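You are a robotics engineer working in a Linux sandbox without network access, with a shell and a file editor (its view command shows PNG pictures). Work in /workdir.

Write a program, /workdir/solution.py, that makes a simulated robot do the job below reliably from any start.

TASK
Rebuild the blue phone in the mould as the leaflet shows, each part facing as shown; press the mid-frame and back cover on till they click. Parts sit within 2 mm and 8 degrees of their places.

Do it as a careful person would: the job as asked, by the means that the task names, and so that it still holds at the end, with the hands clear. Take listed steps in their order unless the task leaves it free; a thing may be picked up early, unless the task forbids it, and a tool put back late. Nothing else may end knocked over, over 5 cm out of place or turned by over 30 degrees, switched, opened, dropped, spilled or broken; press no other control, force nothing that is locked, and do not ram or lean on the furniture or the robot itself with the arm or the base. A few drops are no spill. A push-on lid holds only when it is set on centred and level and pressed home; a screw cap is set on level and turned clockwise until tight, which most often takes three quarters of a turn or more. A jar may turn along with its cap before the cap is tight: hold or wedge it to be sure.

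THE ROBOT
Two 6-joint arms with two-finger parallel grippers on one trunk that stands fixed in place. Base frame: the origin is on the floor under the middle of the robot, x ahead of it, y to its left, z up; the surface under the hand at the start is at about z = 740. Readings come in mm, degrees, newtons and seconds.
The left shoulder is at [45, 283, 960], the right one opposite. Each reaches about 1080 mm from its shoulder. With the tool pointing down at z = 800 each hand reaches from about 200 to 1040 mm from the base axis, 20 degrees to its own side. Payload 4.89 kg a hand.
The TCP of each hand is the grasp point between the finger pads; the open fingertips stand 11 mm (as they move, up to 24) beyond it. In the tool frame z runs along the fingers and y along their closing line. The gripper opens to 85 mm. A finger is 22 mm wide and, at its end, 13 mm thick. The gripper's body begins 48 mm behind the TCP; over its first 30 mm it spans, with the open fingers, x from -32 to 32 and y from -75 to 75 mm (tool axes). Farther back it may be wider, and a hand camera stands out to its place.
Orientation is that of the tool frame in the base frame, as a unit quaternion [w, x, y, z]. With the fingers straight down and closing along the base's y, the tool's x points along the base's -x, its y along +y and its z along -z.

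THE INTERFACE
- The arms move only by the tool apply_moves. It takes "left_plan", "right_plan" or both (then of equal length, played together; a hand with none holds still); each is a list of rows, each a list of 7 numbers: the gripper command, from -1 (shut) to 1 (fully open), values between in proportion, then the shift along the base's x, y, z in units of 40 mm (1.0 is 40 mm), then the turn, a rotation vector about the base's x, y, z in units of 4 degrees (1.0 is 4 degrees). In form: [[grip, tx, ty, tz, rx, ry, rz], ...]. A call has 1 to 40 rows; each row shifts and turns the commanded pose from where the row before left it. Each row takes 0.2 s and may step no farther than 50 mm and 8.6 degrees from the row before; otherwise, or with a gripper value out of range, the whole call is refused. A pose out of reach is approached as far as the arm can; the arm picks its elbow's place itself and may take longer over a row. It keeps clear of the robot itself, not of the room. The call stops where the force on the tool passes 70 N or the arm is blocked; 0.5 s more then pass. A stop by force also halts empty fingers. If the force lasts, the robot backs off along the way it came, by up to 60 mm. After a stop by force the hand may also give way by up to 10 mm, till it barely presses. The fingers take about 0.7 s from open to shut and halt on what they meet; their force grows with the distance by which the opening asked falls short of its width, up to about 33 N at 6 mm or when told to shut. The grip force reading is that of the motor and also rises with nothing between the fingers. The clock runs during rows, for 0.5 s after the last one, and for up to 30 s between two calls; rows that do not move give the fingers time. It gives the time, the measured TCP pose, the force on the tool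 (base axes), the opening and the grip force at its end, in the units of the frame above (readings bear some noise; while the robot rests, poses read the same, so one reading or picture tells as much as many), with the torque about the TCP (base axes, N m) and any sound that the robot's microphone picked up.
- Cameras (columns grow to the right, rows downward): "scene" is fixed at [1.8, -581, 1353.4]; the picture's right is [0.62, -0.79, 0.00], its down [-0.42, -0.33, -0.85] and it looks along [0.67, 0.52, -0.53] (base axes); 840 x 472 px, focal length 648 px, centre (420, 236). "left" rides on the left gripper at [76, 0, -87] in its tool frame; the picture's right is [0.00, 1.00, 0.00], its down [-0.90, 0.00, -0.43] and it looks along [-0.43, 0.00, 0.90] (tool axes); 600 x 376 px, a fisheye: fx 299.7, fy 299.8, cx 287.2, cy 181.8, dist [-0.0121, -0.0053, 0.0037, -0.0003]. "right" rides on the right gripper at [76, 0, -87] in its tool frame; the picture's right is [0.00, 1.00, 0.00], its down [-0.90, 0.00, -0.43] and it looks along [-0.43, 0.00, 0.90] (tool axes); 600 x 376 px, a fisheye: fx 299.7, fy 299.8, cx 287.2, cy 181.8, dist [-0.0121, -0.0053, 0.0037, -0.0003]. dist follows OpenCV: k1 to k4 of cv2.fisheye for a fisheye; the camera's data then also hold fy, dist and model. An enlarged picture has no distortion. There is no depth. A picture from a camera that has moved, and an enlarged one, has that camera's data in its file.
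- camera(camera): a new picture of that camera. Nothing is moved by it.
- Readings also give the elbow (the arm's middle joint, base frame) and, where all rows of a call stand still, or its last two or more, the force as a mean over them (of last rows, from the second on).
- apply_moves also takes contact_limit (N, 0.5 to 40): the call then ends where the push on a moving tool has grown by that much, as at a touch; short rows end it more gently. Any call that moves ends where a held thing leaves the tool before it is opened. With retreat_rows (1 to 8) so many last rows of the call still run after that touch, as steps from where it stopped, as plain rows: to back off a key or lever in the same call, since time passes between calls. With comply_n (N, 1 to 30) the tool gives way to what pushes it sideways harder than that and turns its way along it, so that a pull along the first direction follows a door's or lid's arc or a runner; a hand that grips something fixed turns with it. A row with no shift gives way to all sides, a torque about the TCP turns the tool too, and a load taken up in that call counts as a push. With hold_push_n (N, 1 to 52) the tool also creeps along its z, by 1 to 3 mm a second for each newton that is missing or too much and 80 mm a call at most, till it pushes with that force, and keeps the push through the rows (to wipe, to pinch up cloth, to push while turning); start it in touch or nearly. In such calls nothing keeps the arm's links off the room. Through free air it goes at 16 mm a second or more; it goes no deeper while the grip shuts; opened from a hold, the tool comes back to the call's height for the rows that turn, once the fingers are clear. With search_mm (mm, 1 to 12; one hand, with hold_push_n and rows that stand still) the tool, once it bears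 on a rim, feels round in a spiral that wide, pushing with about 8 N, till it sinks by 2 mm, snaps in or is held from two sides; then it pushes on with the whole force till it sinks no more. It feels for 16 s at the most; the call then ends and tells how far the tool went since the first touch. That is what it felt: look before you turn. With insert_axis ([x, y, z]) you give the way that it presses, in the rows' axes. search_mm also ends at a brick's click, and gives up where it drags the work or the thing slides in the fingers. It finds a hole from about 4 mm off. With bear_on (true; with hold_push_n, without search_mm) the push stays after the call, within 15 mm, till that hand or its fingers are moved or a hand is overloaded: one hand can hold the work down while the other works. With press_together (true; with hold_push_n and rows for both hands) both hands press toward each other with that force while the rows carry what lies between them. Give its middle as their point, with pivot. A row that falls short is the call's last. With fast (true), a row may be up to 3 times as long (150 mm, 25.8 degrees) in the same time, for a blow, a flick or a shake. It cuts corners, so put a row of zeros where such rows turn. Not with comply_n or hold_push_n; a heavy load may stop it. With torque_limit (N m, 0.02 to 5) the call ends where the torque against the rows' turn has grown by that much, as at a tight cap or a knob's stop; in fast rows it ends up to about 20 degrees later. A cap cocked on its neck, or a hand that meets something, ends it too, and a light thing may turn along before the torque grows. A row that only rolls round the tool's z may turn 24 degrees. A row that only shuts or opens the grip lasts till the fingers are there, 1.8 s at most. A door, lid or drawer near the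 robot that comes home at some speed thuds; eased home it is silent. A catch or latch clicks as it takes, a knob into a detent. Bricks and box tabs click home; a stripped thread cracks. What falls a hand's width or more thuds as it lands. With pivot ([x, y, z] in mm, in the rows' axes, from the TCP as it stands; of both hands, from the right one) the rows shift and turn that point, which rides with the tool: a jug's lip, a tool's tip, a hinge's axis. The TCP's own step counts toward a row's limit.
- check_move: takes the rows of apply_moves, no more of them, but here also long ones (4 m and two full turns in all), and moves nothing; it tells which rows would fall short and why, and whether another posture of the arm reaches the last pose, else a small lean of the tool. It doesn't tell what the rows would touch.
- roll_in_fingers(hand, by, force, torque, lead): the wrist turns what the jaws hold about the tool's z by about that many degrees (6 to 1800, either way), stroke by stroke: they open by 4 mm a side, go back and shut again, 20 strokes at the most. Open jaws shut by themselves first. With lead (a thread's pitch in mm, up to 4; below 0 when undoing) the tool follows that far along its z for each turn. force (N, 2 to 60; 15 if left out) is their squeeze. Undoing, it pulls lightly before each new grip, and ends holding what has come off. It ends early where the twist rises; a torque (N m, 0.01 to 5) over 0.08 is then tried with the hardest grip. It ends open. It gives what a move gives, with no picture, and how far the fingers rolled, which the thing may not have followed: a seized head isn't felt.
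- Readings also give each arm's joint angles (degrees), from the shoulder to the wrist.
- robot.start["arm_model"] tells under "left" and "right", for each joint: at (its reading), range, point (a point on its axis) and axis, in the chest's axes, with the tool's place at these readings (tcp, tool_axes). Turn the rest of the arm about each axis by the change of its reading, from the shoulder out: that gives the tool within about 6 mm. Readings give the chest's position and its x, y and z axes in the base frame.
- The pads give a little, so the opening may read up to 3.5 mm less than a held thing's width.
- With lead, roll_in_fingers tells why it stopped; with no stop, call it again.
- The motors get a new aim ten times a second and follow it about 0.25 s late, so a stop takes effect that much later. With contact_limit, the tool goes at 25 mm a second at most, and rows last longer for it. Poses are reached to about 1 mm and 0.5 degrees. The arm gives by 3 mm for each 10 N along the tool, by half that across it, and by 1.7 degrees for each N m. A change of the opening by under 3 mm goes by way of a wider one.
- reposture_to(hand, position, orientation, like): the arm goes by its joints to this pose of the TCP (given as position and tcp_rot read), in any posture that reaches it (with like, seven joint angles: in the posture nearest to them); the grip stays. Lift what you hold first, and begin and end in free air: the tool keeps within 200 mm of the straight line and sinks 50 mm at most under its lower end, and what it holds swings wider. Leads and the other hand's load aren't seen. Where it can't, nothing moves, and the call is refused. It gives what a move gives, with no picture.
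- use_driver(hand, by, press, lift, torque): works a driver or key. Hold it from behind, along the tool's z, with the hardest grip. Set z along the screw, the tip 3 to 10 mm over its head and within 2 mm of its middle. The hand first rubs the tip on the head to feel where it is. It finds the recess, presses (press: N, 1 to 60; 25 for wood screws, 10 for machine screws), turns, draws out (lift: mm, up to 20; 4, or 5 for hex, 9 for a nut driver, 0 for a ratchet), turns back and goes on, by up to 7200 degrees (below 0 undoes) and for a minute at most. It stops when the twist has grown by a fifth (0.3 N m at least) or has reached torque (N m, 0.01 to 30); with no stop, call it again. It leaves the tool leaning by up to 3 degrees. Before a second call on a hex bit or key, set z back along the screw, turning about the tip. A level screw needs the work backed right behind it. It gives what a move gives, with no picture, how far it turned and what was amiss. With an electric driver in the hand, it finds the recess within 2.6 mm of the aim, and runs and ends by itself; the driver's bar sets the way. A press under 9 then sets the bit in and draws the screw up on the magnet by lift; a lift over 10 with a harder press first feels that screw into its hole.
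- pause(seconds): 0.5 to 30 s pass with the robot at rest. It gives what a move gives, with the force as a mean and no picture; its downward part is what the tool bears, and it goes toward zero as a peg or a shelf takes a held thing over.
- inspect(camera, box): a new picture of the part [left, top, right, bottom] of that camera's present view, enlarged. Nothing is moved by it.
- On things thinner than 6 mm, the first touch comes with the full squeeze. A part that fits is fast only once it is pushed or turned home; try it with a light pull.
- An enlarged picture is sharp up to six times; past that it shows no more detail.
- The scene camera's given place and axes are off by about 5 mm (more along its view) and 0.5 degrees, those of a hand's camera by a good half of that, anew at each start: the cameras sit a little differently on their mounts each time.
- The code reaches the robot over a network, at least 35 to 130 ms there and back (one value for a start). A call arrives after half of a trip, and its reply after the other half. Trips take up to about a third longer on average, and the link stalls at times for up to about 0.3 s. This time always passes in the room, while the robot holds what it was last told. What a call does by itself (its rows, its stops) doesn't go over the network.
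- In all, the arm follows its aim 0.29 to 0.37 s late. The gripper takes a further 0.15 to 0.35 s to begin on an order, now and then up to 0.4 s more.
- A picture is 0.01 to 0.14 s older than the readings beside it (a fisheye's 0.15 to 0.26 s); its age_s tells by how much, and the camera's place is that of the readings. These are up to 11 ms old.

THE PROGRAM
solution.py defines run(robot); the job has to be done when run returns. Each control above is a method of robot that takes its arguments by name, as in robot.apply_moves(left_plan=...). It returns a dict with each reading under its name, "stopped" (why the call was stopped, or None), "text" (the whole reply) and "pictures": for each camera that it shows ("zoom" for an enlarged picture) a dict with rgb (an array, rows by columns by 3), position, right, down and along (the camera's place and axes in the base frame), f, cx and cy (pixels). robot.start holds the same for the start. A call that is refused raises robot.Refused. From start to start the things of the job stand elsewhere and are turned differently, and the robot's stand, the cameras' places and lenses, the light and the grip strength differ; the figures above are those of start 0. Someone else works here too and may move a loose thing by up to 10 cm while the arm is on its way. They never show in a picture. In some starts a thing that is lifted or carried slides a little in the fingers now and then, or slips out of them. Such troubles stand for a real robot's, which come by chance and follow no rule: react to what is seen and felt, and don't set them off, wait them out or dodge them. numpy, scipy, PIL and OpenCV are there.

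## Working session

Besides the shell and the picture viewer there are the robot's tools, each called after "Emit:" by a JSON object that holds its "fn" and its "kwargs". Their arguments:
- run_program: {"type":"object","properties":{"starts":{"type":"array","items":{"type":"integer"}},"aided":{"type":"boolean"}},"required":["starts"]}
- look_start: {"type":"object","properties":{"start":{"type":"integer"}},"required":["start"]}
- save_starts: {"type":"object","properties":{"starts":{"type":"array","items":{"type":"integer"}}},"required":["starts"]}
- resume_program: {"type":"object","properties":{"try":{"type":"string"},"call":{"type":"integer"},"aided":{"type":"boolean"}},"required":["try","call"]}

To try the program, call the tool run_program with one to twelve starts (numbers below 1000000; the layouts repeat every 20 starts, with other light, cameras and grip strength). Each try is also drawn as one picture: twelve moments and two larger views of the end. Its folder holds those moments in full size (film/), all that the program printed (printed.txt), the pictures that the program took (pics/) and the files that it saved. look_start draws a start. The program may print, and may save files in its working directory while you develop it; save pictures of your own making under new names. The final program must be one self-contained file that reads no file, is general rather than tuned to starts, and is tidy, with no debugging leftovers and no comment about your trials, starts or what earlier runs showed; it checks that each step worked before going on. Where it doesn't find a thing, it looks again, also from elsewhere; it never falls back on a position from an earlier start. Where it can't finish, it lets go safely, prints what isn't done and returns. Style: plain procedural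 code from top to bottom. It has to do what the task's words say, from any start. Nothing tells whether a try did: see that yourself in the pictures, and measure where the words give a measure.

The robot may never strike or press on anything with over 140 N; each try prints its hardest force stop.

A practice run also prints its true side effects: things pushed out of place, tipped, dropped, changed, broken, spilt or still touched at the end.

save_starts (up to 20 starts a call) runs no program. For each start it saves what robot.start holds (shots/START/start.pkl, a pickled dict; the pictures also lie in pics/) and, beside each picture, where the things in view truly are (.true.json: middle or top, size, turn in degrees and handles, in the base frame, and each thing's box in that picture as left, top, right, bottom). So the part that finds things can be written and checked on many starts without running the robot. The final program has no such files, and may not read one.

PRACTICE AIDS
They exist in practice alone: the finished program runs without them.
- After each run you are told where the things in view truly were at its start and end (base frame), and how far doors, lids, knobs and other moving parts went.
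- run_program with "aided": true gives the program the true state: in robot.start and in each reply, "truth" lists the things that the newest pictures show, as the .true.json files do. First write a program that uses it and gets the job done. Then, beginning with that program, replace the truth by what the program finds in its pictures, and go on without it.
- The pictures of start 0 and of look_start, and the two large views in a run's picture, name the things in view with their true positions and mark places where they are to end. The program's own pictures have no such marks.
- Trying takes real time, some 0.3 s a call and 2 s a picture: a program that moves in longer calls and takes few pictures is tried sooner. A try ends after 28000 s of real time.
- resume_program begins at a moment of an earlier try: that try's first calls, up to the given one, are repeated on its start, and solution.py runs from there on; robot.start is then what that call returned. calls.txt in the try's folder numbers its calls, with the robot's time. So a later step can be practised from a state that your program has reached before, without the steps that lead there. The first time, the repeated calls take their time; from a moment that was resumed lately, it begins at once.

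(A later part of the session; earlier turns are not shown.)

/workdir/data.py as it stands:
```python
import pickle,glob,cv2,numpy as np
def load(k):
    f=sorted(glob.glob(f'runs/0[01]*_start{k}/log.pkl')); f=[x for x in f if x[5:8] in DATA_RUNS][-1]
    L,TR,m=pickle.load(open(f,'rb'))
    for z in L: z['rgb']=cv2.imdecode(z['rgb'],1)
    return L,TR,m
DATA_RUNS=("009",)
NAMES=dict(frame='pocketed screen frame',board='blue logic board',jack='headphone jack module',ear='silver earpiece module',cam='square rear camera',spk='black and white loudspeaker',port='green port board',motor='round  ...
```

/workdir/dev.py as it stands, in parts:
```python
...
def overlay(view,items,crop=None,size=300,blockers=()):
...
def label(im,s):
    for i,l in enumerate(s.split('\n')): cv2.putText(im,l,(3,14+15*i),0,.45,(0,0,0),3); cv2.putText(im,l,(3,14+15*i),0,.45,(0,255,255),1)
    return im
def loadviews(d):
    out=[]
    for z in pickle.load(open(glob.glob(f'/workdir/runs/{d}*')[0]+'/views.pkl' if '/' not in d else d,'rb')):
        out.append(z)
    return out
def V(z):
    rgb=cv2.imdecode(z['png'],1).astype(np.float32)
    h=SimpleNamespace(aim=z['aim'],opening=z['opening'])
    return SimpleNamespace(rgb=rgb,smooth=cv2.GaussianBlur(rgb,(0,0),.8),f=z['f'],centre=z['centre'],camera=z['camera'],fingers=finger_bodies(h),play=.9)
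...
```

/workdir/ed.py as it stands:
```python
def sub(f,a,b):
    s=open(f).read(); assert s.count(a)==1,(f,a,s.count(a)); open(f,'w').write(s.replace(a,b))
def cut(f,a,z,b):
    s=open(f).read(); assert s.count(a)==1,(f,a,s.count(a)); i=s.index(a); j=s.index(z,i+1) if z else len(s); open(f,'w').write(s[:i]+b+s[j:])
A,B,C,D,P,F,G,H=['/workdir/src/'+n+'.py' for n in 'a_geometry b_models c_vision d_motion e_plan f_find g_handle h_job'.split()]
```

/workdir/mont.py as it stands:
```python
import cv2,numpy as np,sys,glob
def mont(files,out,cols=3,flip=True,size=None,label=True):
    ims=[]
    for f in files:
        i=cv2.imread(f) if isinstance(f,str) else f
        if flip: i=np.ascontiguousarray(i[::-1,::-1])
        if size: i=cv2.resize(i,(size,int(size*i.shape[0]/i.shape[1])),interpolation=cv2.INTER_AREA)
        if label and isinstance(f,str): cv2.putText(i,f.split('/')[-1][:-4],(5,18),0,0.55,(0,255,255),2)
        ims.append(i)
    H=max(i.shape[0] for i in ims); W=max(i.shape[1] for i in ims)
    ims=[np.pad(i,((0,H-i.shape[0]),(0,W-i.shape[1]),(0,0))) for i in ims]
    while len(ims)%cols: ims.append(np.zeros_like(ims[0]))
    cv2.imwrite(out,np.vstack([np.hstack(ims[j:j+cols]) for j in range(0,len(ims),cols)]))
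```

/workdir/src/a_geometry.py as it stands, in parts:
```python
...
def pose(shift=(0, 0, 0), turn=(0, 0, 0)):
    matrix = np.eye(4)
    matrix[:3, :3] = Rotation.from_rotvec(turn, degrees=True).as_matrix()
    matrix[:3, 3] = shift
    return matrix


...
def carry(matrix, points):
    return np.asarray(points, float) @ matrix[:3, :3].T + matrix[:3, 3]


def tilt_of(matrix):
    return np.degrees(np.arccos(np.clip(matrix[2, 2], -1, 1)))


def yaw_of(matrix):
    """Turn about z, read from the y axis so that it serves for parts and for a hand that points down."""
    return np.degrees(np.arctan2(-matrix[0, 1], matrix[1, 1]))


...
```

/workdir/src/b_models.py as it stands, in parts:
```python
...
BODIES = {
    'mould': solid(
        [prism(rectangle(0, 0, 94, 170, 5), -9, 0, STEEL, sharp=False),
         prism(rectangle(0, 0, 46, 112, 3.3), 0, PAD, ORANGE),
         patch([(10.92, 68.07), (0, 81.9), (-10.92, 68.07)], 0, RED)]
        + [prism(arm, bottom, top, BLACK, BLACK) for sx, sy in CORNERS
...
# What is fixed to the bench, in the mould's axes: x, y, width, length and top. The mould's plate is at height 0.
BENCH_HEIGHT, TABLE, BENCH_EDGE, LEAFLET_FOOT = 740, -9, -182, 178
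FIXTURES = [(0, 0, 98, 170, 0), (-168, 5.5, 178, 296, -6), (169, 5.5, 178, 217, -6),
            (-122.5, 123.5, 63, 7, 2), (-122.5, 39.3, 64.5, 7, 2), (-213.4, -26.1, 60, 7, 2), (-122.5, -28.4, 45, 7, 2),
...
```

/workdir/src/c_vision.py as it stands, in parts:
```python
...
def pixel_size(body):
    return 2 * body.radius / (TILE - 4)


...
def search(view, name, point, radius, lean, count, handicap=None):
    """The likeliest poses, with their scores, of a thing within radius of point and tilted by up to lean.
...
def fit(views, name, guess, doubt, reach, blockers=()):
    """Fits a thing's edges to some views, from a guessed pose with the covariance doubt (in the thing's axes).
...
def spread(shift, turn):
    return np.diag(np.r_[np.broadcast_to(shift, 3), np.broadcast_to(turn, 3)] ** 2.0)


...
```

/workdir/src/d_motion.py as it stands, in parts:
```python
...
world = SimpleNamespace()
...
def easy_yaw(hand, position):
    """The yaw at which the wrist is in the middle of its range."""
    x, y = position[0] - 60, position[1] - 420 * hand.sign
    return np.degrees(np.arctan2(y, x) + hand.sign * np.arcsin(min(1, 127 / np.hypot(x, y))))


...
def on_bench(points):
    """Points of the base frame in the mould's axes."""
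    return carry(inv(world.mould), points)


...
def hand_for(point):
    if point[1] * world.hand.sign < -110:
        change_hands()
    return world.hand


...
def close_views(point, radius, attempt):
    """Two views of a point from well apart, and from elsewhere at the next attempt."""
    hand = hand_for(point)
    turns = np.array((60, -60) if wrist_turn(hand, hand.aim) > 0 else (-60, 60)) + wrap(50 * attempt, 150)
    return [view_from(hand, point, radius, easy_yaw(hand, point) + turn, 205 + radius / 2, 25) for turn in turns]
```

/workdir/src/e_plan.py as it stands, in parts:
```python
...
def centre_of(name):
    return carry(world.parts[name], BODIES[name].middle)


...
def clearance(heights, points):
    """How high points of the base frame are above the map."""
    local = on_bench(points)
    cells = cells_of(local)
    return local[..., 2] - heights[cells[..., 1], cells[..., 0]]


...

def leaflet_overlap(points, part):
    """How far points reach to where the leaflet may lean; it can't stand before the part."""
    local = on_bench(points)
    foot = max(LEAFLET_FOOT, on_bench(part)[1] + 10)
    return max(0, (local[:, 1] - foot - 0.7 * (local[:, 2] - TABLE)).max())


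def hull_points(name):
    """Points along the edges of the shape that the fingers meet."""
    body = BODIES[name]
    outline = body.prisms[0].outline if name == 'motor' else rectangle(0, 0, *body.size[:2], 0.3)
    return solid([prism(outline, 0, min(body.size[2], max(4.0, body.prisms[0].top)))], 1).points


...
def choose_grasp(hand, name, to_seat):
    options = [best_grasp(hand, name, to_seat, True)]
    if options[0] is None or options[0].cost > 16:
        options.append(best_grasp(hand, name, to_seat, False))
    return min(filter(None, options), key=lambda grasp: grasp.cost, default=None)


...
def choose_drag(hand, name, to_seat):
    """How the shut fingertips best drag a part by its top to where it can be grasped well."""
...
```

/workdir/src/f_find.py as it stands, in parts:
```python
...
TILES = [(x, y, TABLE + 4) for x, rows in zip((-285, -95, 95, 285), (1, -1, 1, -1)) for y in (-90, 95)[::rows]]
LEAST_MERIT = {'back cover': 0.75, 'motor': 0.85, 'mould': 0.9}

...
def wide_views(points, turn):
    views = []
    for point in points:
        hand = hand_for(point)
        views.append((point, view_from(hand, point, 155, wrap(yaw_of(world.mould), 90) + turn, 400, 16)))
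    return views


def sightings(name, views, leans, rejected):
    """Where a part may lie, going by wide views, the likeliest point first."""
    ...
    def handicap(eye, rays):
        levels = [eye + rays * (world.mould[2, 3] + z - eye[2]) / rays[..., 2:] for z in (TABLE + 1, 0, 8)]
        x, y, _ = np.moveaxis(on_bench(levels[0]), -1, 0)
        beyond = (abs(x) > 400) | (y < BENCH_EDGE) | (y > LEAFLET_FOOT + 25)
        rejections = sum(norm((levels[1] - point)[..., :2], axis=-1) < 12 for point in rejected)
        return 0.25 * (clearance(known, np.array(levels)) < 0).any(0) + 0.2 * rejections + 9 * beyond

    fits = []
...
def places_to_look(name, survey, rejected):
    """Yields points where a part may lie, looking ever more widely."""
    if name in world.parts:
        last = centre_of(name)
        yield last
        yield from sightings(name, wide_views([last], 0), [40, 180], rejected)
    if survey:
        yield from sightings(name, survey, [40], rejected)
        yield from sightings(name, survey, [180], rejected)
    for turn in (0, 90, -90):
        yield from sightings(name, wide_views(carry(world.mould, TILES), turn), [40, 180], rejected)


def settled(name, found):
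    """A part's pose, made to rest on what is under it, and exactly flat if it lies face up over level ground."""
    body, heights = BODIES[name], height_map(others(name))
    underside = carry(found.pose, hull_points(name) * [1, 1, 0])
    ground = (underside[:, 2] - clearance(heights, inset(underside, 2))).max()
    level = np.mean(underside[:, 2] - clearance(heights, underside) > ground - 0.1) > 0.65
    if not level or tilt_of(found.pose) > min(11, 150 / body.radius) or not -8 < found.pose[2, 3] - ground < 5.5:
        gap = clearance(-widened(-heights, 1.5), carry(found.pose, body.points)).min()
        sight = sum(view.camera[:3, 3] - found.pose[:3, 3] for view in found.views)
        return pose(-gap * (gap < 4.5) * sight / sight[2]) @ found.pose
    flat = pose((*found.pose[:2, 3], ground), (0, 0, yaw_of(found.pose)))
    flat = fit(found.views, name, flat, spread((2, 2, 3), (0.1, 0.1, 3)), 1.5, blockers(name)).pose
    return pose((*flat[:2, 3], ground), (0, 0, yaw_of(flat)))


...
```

View /workdir/v/a.png

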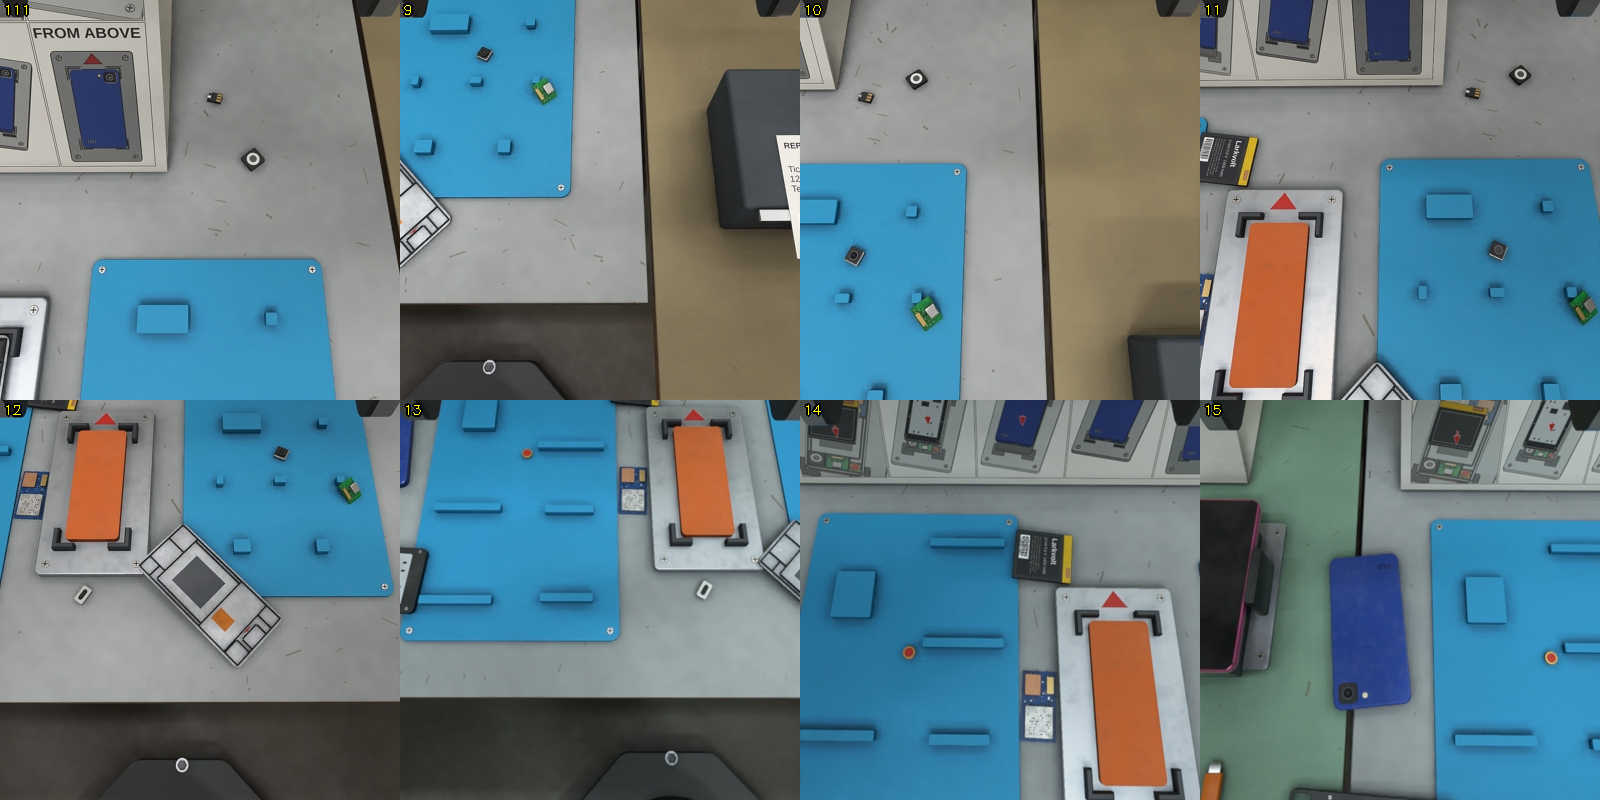

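```bash
cd /workdir && grep -n "motor" runs/034_start33/log.txt | cut -c1-190 | head -18; cat > t34.py <<'E'
from dev import *
L=loadviews('034_start33'); name='motor'; T=np.array([568,-315,745.]); ims=[]
z=L[38]; world.mould=z['mould']; world.parts=z['parts']; world.placed=z['placed']
for i,z in enumerate(L[:70]):
    if z['by']=='view_from' and abs(z['point']-T)[:2].max()<110 and norm(z['camera'][:3,3]-z['point'])>380:
        v=V(z); print(i,z['point'])
        for lean,pt,r in ((180,z['point'],105),(180,T,15)):
          for sc,g in search(v,name,pt,r,lean,4 if r>60 else 1):
            f=fit([v],name,g,spread(5,12),1.3*pixel_size(BODIES[name])); print('  ',r,round(sc,2),round(f.support,2),round(f.colour,2),carry(f.pose,BODIES[name].middle),round(tilt_of(f.pose)))
            ims.append(label(np.ascontiguousarray(overlay(v,[(name,f.pose)],crop=14,size=240)),f'{i} {sc:.2f}'))
mont(ims,'v/a.png',5,flip=False)
E
python t34.py
```

```text
43:[80] sightings motor [40] [[567.0, -51.0, 744.0]]
44:[84]   recognise v 37 motor s0.20 c0.34 [565.68 -49.7  747.16] yaw -151.4 tilt 26.8 ([568.0, -315.0, 745.0], 0.0, 90)
45:[84]   recognise v 37 motor s0.20 c0.34 [565.68 -49.7  747.16] yaw -151.4 tilt 26.8 ([568.0, -315.0, 745.0], 0.0, 90)
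46:[84] sightings motor [180] [[500.0, -376.0, 747.0], [486.0, -376.0, 747.0], [686.0, -376.0, 747.0]]
47:[88]   recognise v 39 motor s0.32 c0.19 [ 502.65 -376.1   748.09] yaw 85.4 tilt 65.8 ([568.0, -315.0, 745.0], 0.0, 90)
48:[88]   recognise v 39 motor s0.34 c0.32 [ 517.73 -375.27  746.73] yaw 132.8 tilt 114.9 ([568.0, -315.0, 745.0], 0.0, 90)
49:[92]   recognise v 41 motor s0.35 c-0.25 [ 484.14 -371.38  738.19] yaw 63.0 tilt 70.6 ([568.0, -315.0, 745.0], 0.0, 90)
50:[92]   recognise v 41 motor s0.25 c0.05 [ 480.38 -367.38  790.55] yaw 89.7 tilt 90.4 ([568.0, -315.0, 745.0], 0.0, 90)
51:[96]   recognise v 43 motor s0.28 c-0.16 [ 681.52 -376.23  734.18] yaw -107.1 tilt 71.0 ([568.0, -315.0, 745.0], 0.0, 90)
52:[96]   recognise v 43 motor s0.26 c0.04 [ 690.31 -379.26  738.43] yaw -104.7 tilt 71.0 ([568.0, -315.0, 745.0], 0.0, 90)
53:[114] sightings motor [40, 180] [[668.0, -376.0, 747.0], [568.0, -317.0, 743.0], [687.0, 91.0, 746.0]]
54:[118]   recognise v 53 motor s0.35 c0.01 [ 667.71 -372.    718.51] yaw 143.7 tilt 66.3 ([568.0, -315.0, 745.0], 0.0, 90)
55:[118]   recognise v 53 motor s0.34 c0.17 [ 685.55 -374.42  725.31] yaw -105.8 tilt 66.1 ([568.0, -315.0, 745.0], 0.0, 90)
56:[122]   recognise v 55 motor s0.15 c-0.17 [ 566.26 -313.62  745.9 ] yaw -75.2 tilt 63.6 ([568.0, -315.0, 745.0], 0.0, 90)
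57:[122]   recognise v 55 motor s0.63 c0.57 [ 566.7  -314.91  743.07] yaw -90.5 tilt 93.1 ([568.0, -315.0, 745.0], 0.0, 90)
58:[122] find motor [ 566.46 -314.61  744.83] yaw -90.5 tilt 93.1 ([568.0, -315.0, 745.0], 0.0, 90) cpu 242
282:[310] ==== move_part motor True clock 774.6
283:[310]       dev off_seat motor side 281.25 h -22.48..-9.29 [243.97 126.29 -14.02  26.31  90.56  27.31]
10 [ 585.58 -333.76  744.  ]
   105 0.37 0.71 0.14 [ 533.44 -256.68  741.58] 115
   105 0.36 0.67 0.01 [ 533.98 -259.99  744.47] 137
   105 0.33 0.65 -0.01 [ 569.03 -316.07  741.4 ] 81
   105 0.29 0.47 0.5 [ 686.45 -375.76  746.72] 100
   15 0.32 0.71 0.01 [ 568.39 -315.72  744.21] 82
51 [ 585.58 -333.76  744.  ]
   105 0.36 0.66 0.17 [ 535.17 -258.35  740.25] 113
   105 0.36 0.69 -0.0 [ 531.93 -258.77  743.59] 135
   105 0.33 0.66 -0.02 [ 567.86 -317.11  744.03] 79
   105 0.25 0.47 0.43 [ 652.3  -377.95  744.54] 86
   15 0.32 0.4 -0.25 [ 563.34 -315.89  740.35] 84
```

View /workdir/v/a.png

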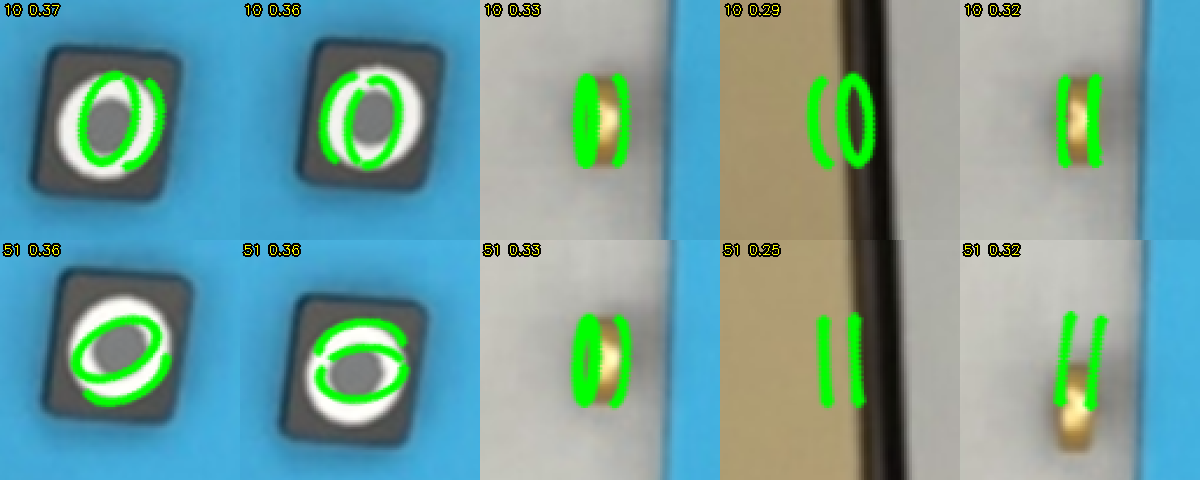

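```bash
cd /workdir && python - <<'E'
from ed import *
sub(B,"BENCH_HEIGHT, TABLE, BENCH_EDGE, LEAFLET_FOOT = 740, -9, -182, 178\n","BENCH_HEIGHT, TABLE, BENCH_EDGE, BENCH_SIDE, LEAFLET_FOOT = 740, -9, -182, 316, 178\n")
sub(F,"""        beyond = (abs(x) > 400) | (y < BENCH_EDGE) | (y > LEAFLET_FOOT + 25)
        rejections = sum(norm((levels[1] - point)[..., :2], axis=-1) < 12 for point in rejected)
        return 0.25 * (clearance(known, np.array(levels)) < 0).any(0) + 0.2 * rejections + 9 * beyond
""","""        beyond = (abs(x) > 400) | (y < BENCH_EDGE) | (y > LEAFLET_FOOT + np.where(abs(x) < 130, 35, 125))
        doubts = [norm((levels[1] - point)[:, :2], axis=1) < 12 for point in rejected]
        doubts.append((abs(x) > BENCH_SIDE) | (y > LEAFLET_FOOT + 10))
        return 0.25 * (clearance(known, np.array(levels)) < 0).any(0) + 0.2 * sum(doubts) + 9 * beyond
""")
sub(F,"levels = [eye + rays * (world.mould[2, 3] + z - eye[2]) / rays[..., 2:] for z","levels = [eye + rays * (world.mould[2, 3] + z - eye[2]) / rays[:, 2:] for z")
sub(F,"x, y, _ = np.moveaxis(on_bench(levels[0]), -1, 0)","x, y, _ = on_bench(levels[0]).T")
cut(F,"    if name in world.parts:\n        last","def settled(","""    last = [centre_of(name)] if name in world.parts else []
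    yield from last
    for lean in (40, 180):
        yield from sightings(name, survey, [lean], rejected)
    for turn in (0, 90, -90):
        for points in (last, carry(world.mould, TILES), carry(world.mould, FAR_TILES)):
            yield from sightings(name, wide_views(points, turn), [40, 180], rejected)


""")
sub(F,"LEAST_MERIT =","FAR_TILES = [(x, 250, TABLE + 4) for x in (230, -230)]\nLEAST_MERIT =")
sub(D,'''    """Two views of a point from well apart, and from elsewhere at the next attempt."""
    hand = hand_for(point)
''','''    """Two views of a point from well apart and from above the leaflet's slope; from elsewhere at the next attempt."""
    hand, distance = hand_for(point), 205 + radius / 2 + 1.6 * max(0, on_bench(point)[1] - LEAFLET_FOOT)
''')
sub(D,"easy_yaw(hand, point) + turn, 205 + radius / 2, 25)","easy_yaw(hand, point) + turn, distance, 25)")
cut(P,"def leaflet_overlap(","def hull_points(",'''def leaflet_overlap(points, part):
    """How far points reach to where the leaflet may lean: behind a part, or between it and the middle of the bench."""
    (x, y, z), (aside, ahead, _) = on_bench(points).T, on_bench(part)
    depth = y - LEAFLET_FOOT - 0.7 * (z - TABLE)
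    behind = depth.max() - max(0, ahead + 10 - LEAFLET_FOOT) if ahead < LEAFLET_FOOT + 35 else 0
    beside = np.minimum(depth, abs(aside) - 15 - x * np.sign(aside)).max() if abs(aside) > 130 else 0
    return max(0, behind, beside)


''')
E
awk 'length>120{print FILENAME": "FNR}' src/*.py; cat > t35.py <<'E'
from dev import *
L=loadviews('034_start33'); name='motor'
z=L[38]; world.mould=z['mould']; world.parts=z['parts']; world.placed=z['placed']
print(sightings(name,[(L[i]['point'],V(L[i])) for i in range(9,17)],[180],[]))
print(sightings(name,[],[180],[]))
L=loadviews('034_start48'); name='jack'
z=L[111]; world.mould=z['mould']; world.parts=z['parts']; world.placed=z['placed']
print(sightings(name,[(L[i]['point'],V(L[i])) for i in [111]],[40,180],[]))
S=pickle.load(open('runs/034_start48/states.pkl','rb')); vars(world).update(pickle.loads(S[-1][2])); print(S[-1][:2])
for yaw in (-15,30,70):
    world.parts[name]=pose((745,-126,740),(0,0,yaw)); r=choose_grasp(world.hand,name,True)
    print(' '.join(f'{k} {float(v):.1f}' for k,v in vars(r).items() if k not in('pose','seat')),r.seat is not None,yaw_of(r.pose))
    d=choose_drag(world.hand,name,True); print(d.cost,d.shift,yaw_of(d.pose))
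E
python t35.py; sed -n '/move_part logic board False/,/move_part screen/p' runs/034_start48/log.txt | cut -c1-200
```

```text
[array([560.72, -42.3 , 744.18]), array([ 569.03, -316.07,  741.4 ]), array([564.45, -56.89, 744.51])]
[]
[array([ 747.13, -126.63,  741.65]), array([671.63, -48.02, 742.53]), array([ 678.46, -162.71,  742.62])]
(275, 'jack')
width 9.0 pitch 0.0 slide 6.7 rise 0.0 bite 4.2 length 8.5 grounded 1.0 cramp 0.0 leaflet 9.4 flush 1.0 cost 7.9 True 74.99999999999999
12.192811785657462 [ -8.92 -15.63   0.  ] 75.0
width 12.9 pitch 0.0 slide 0.0 rise 0.0 bite 4.2 length 7.5 grounded 1.0 cramp 0.0 leaflet 35.6 flush 1.0 cost 13.1 True 29.999999999999996
17.377780059720916 [ -8.92 -15.63   0.  ] 75.0
width 12.9 pitch 0.0 slide 4.9 rise 0.0 bite 4.2 length 7.5 grounded 1.0 cramp 0.0 leaflet 12.5 flush 1.0 cost 9.3 True 70.0
13.082774561350947 [ -8.92 -15.63   0.  ] 75.0
[95] ==== move_part logic board False clock 327.2
[95] choose_grasp left logic board ('width 26.4 pitch 0.0 slide 0.0 rise 0.0 bite 3.9 length 19.0 grounded 1.0 cramp 0.0 leaflet 0.0 flush 0.0 cost 12.2', 'INDIRECT', 'wrist 19 lean 0')
[95] choose_drag left logic board ('cost 16.2', array([ 8.92, 15.63,  0.  ]), array([0.  , 0.  , 1.98]))
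[97] touch short 0.0
[98]     hover v 45 logic board s0.72 c0.70 [ 1.87  0.84 -7.19  0.39  0.14  0.42] ([485.0, 113.0, 742.0], -2.0, 0)
[98] approach False
[99] pick logic board None 31.40000000000005 31.4 0.1
[103]   recognise v 46 logic board s0.73 c0.84 [484.47 112.83 743.5 ] yaw -2.6 tilt 0.8 ([485.0, 113.0, 742.0], -2.0, 0)
[103] find logic board [484.33 112.94 741.95] yaw -2.6 tilt 0.0 ([485.0, 113.0, 742.0], -2.0, 0) cpu 163
[103] ==== move_part screen frame False clock 351.2
```

```bash
cd /workdir && cat build.sh && ./build.sh tail_dev.py && wc -l solution.py && awk 'length>120{print FILENAME": "FNR}' src/*.py; ls runs | tail -5
```

```text
#!/bin/sh
cat src/[a-z]_*.py "$@" > solution.py && python -m pyflakes solution.py 2>/dev/null | grep -v redefinition; python -c "import ast;ast.parse(open('solution.py').read())"; wc -l solution.py
1555 solution.py
1555 solution.py
034_start46
034_start47
034_start48
034_start49
034_start50
```

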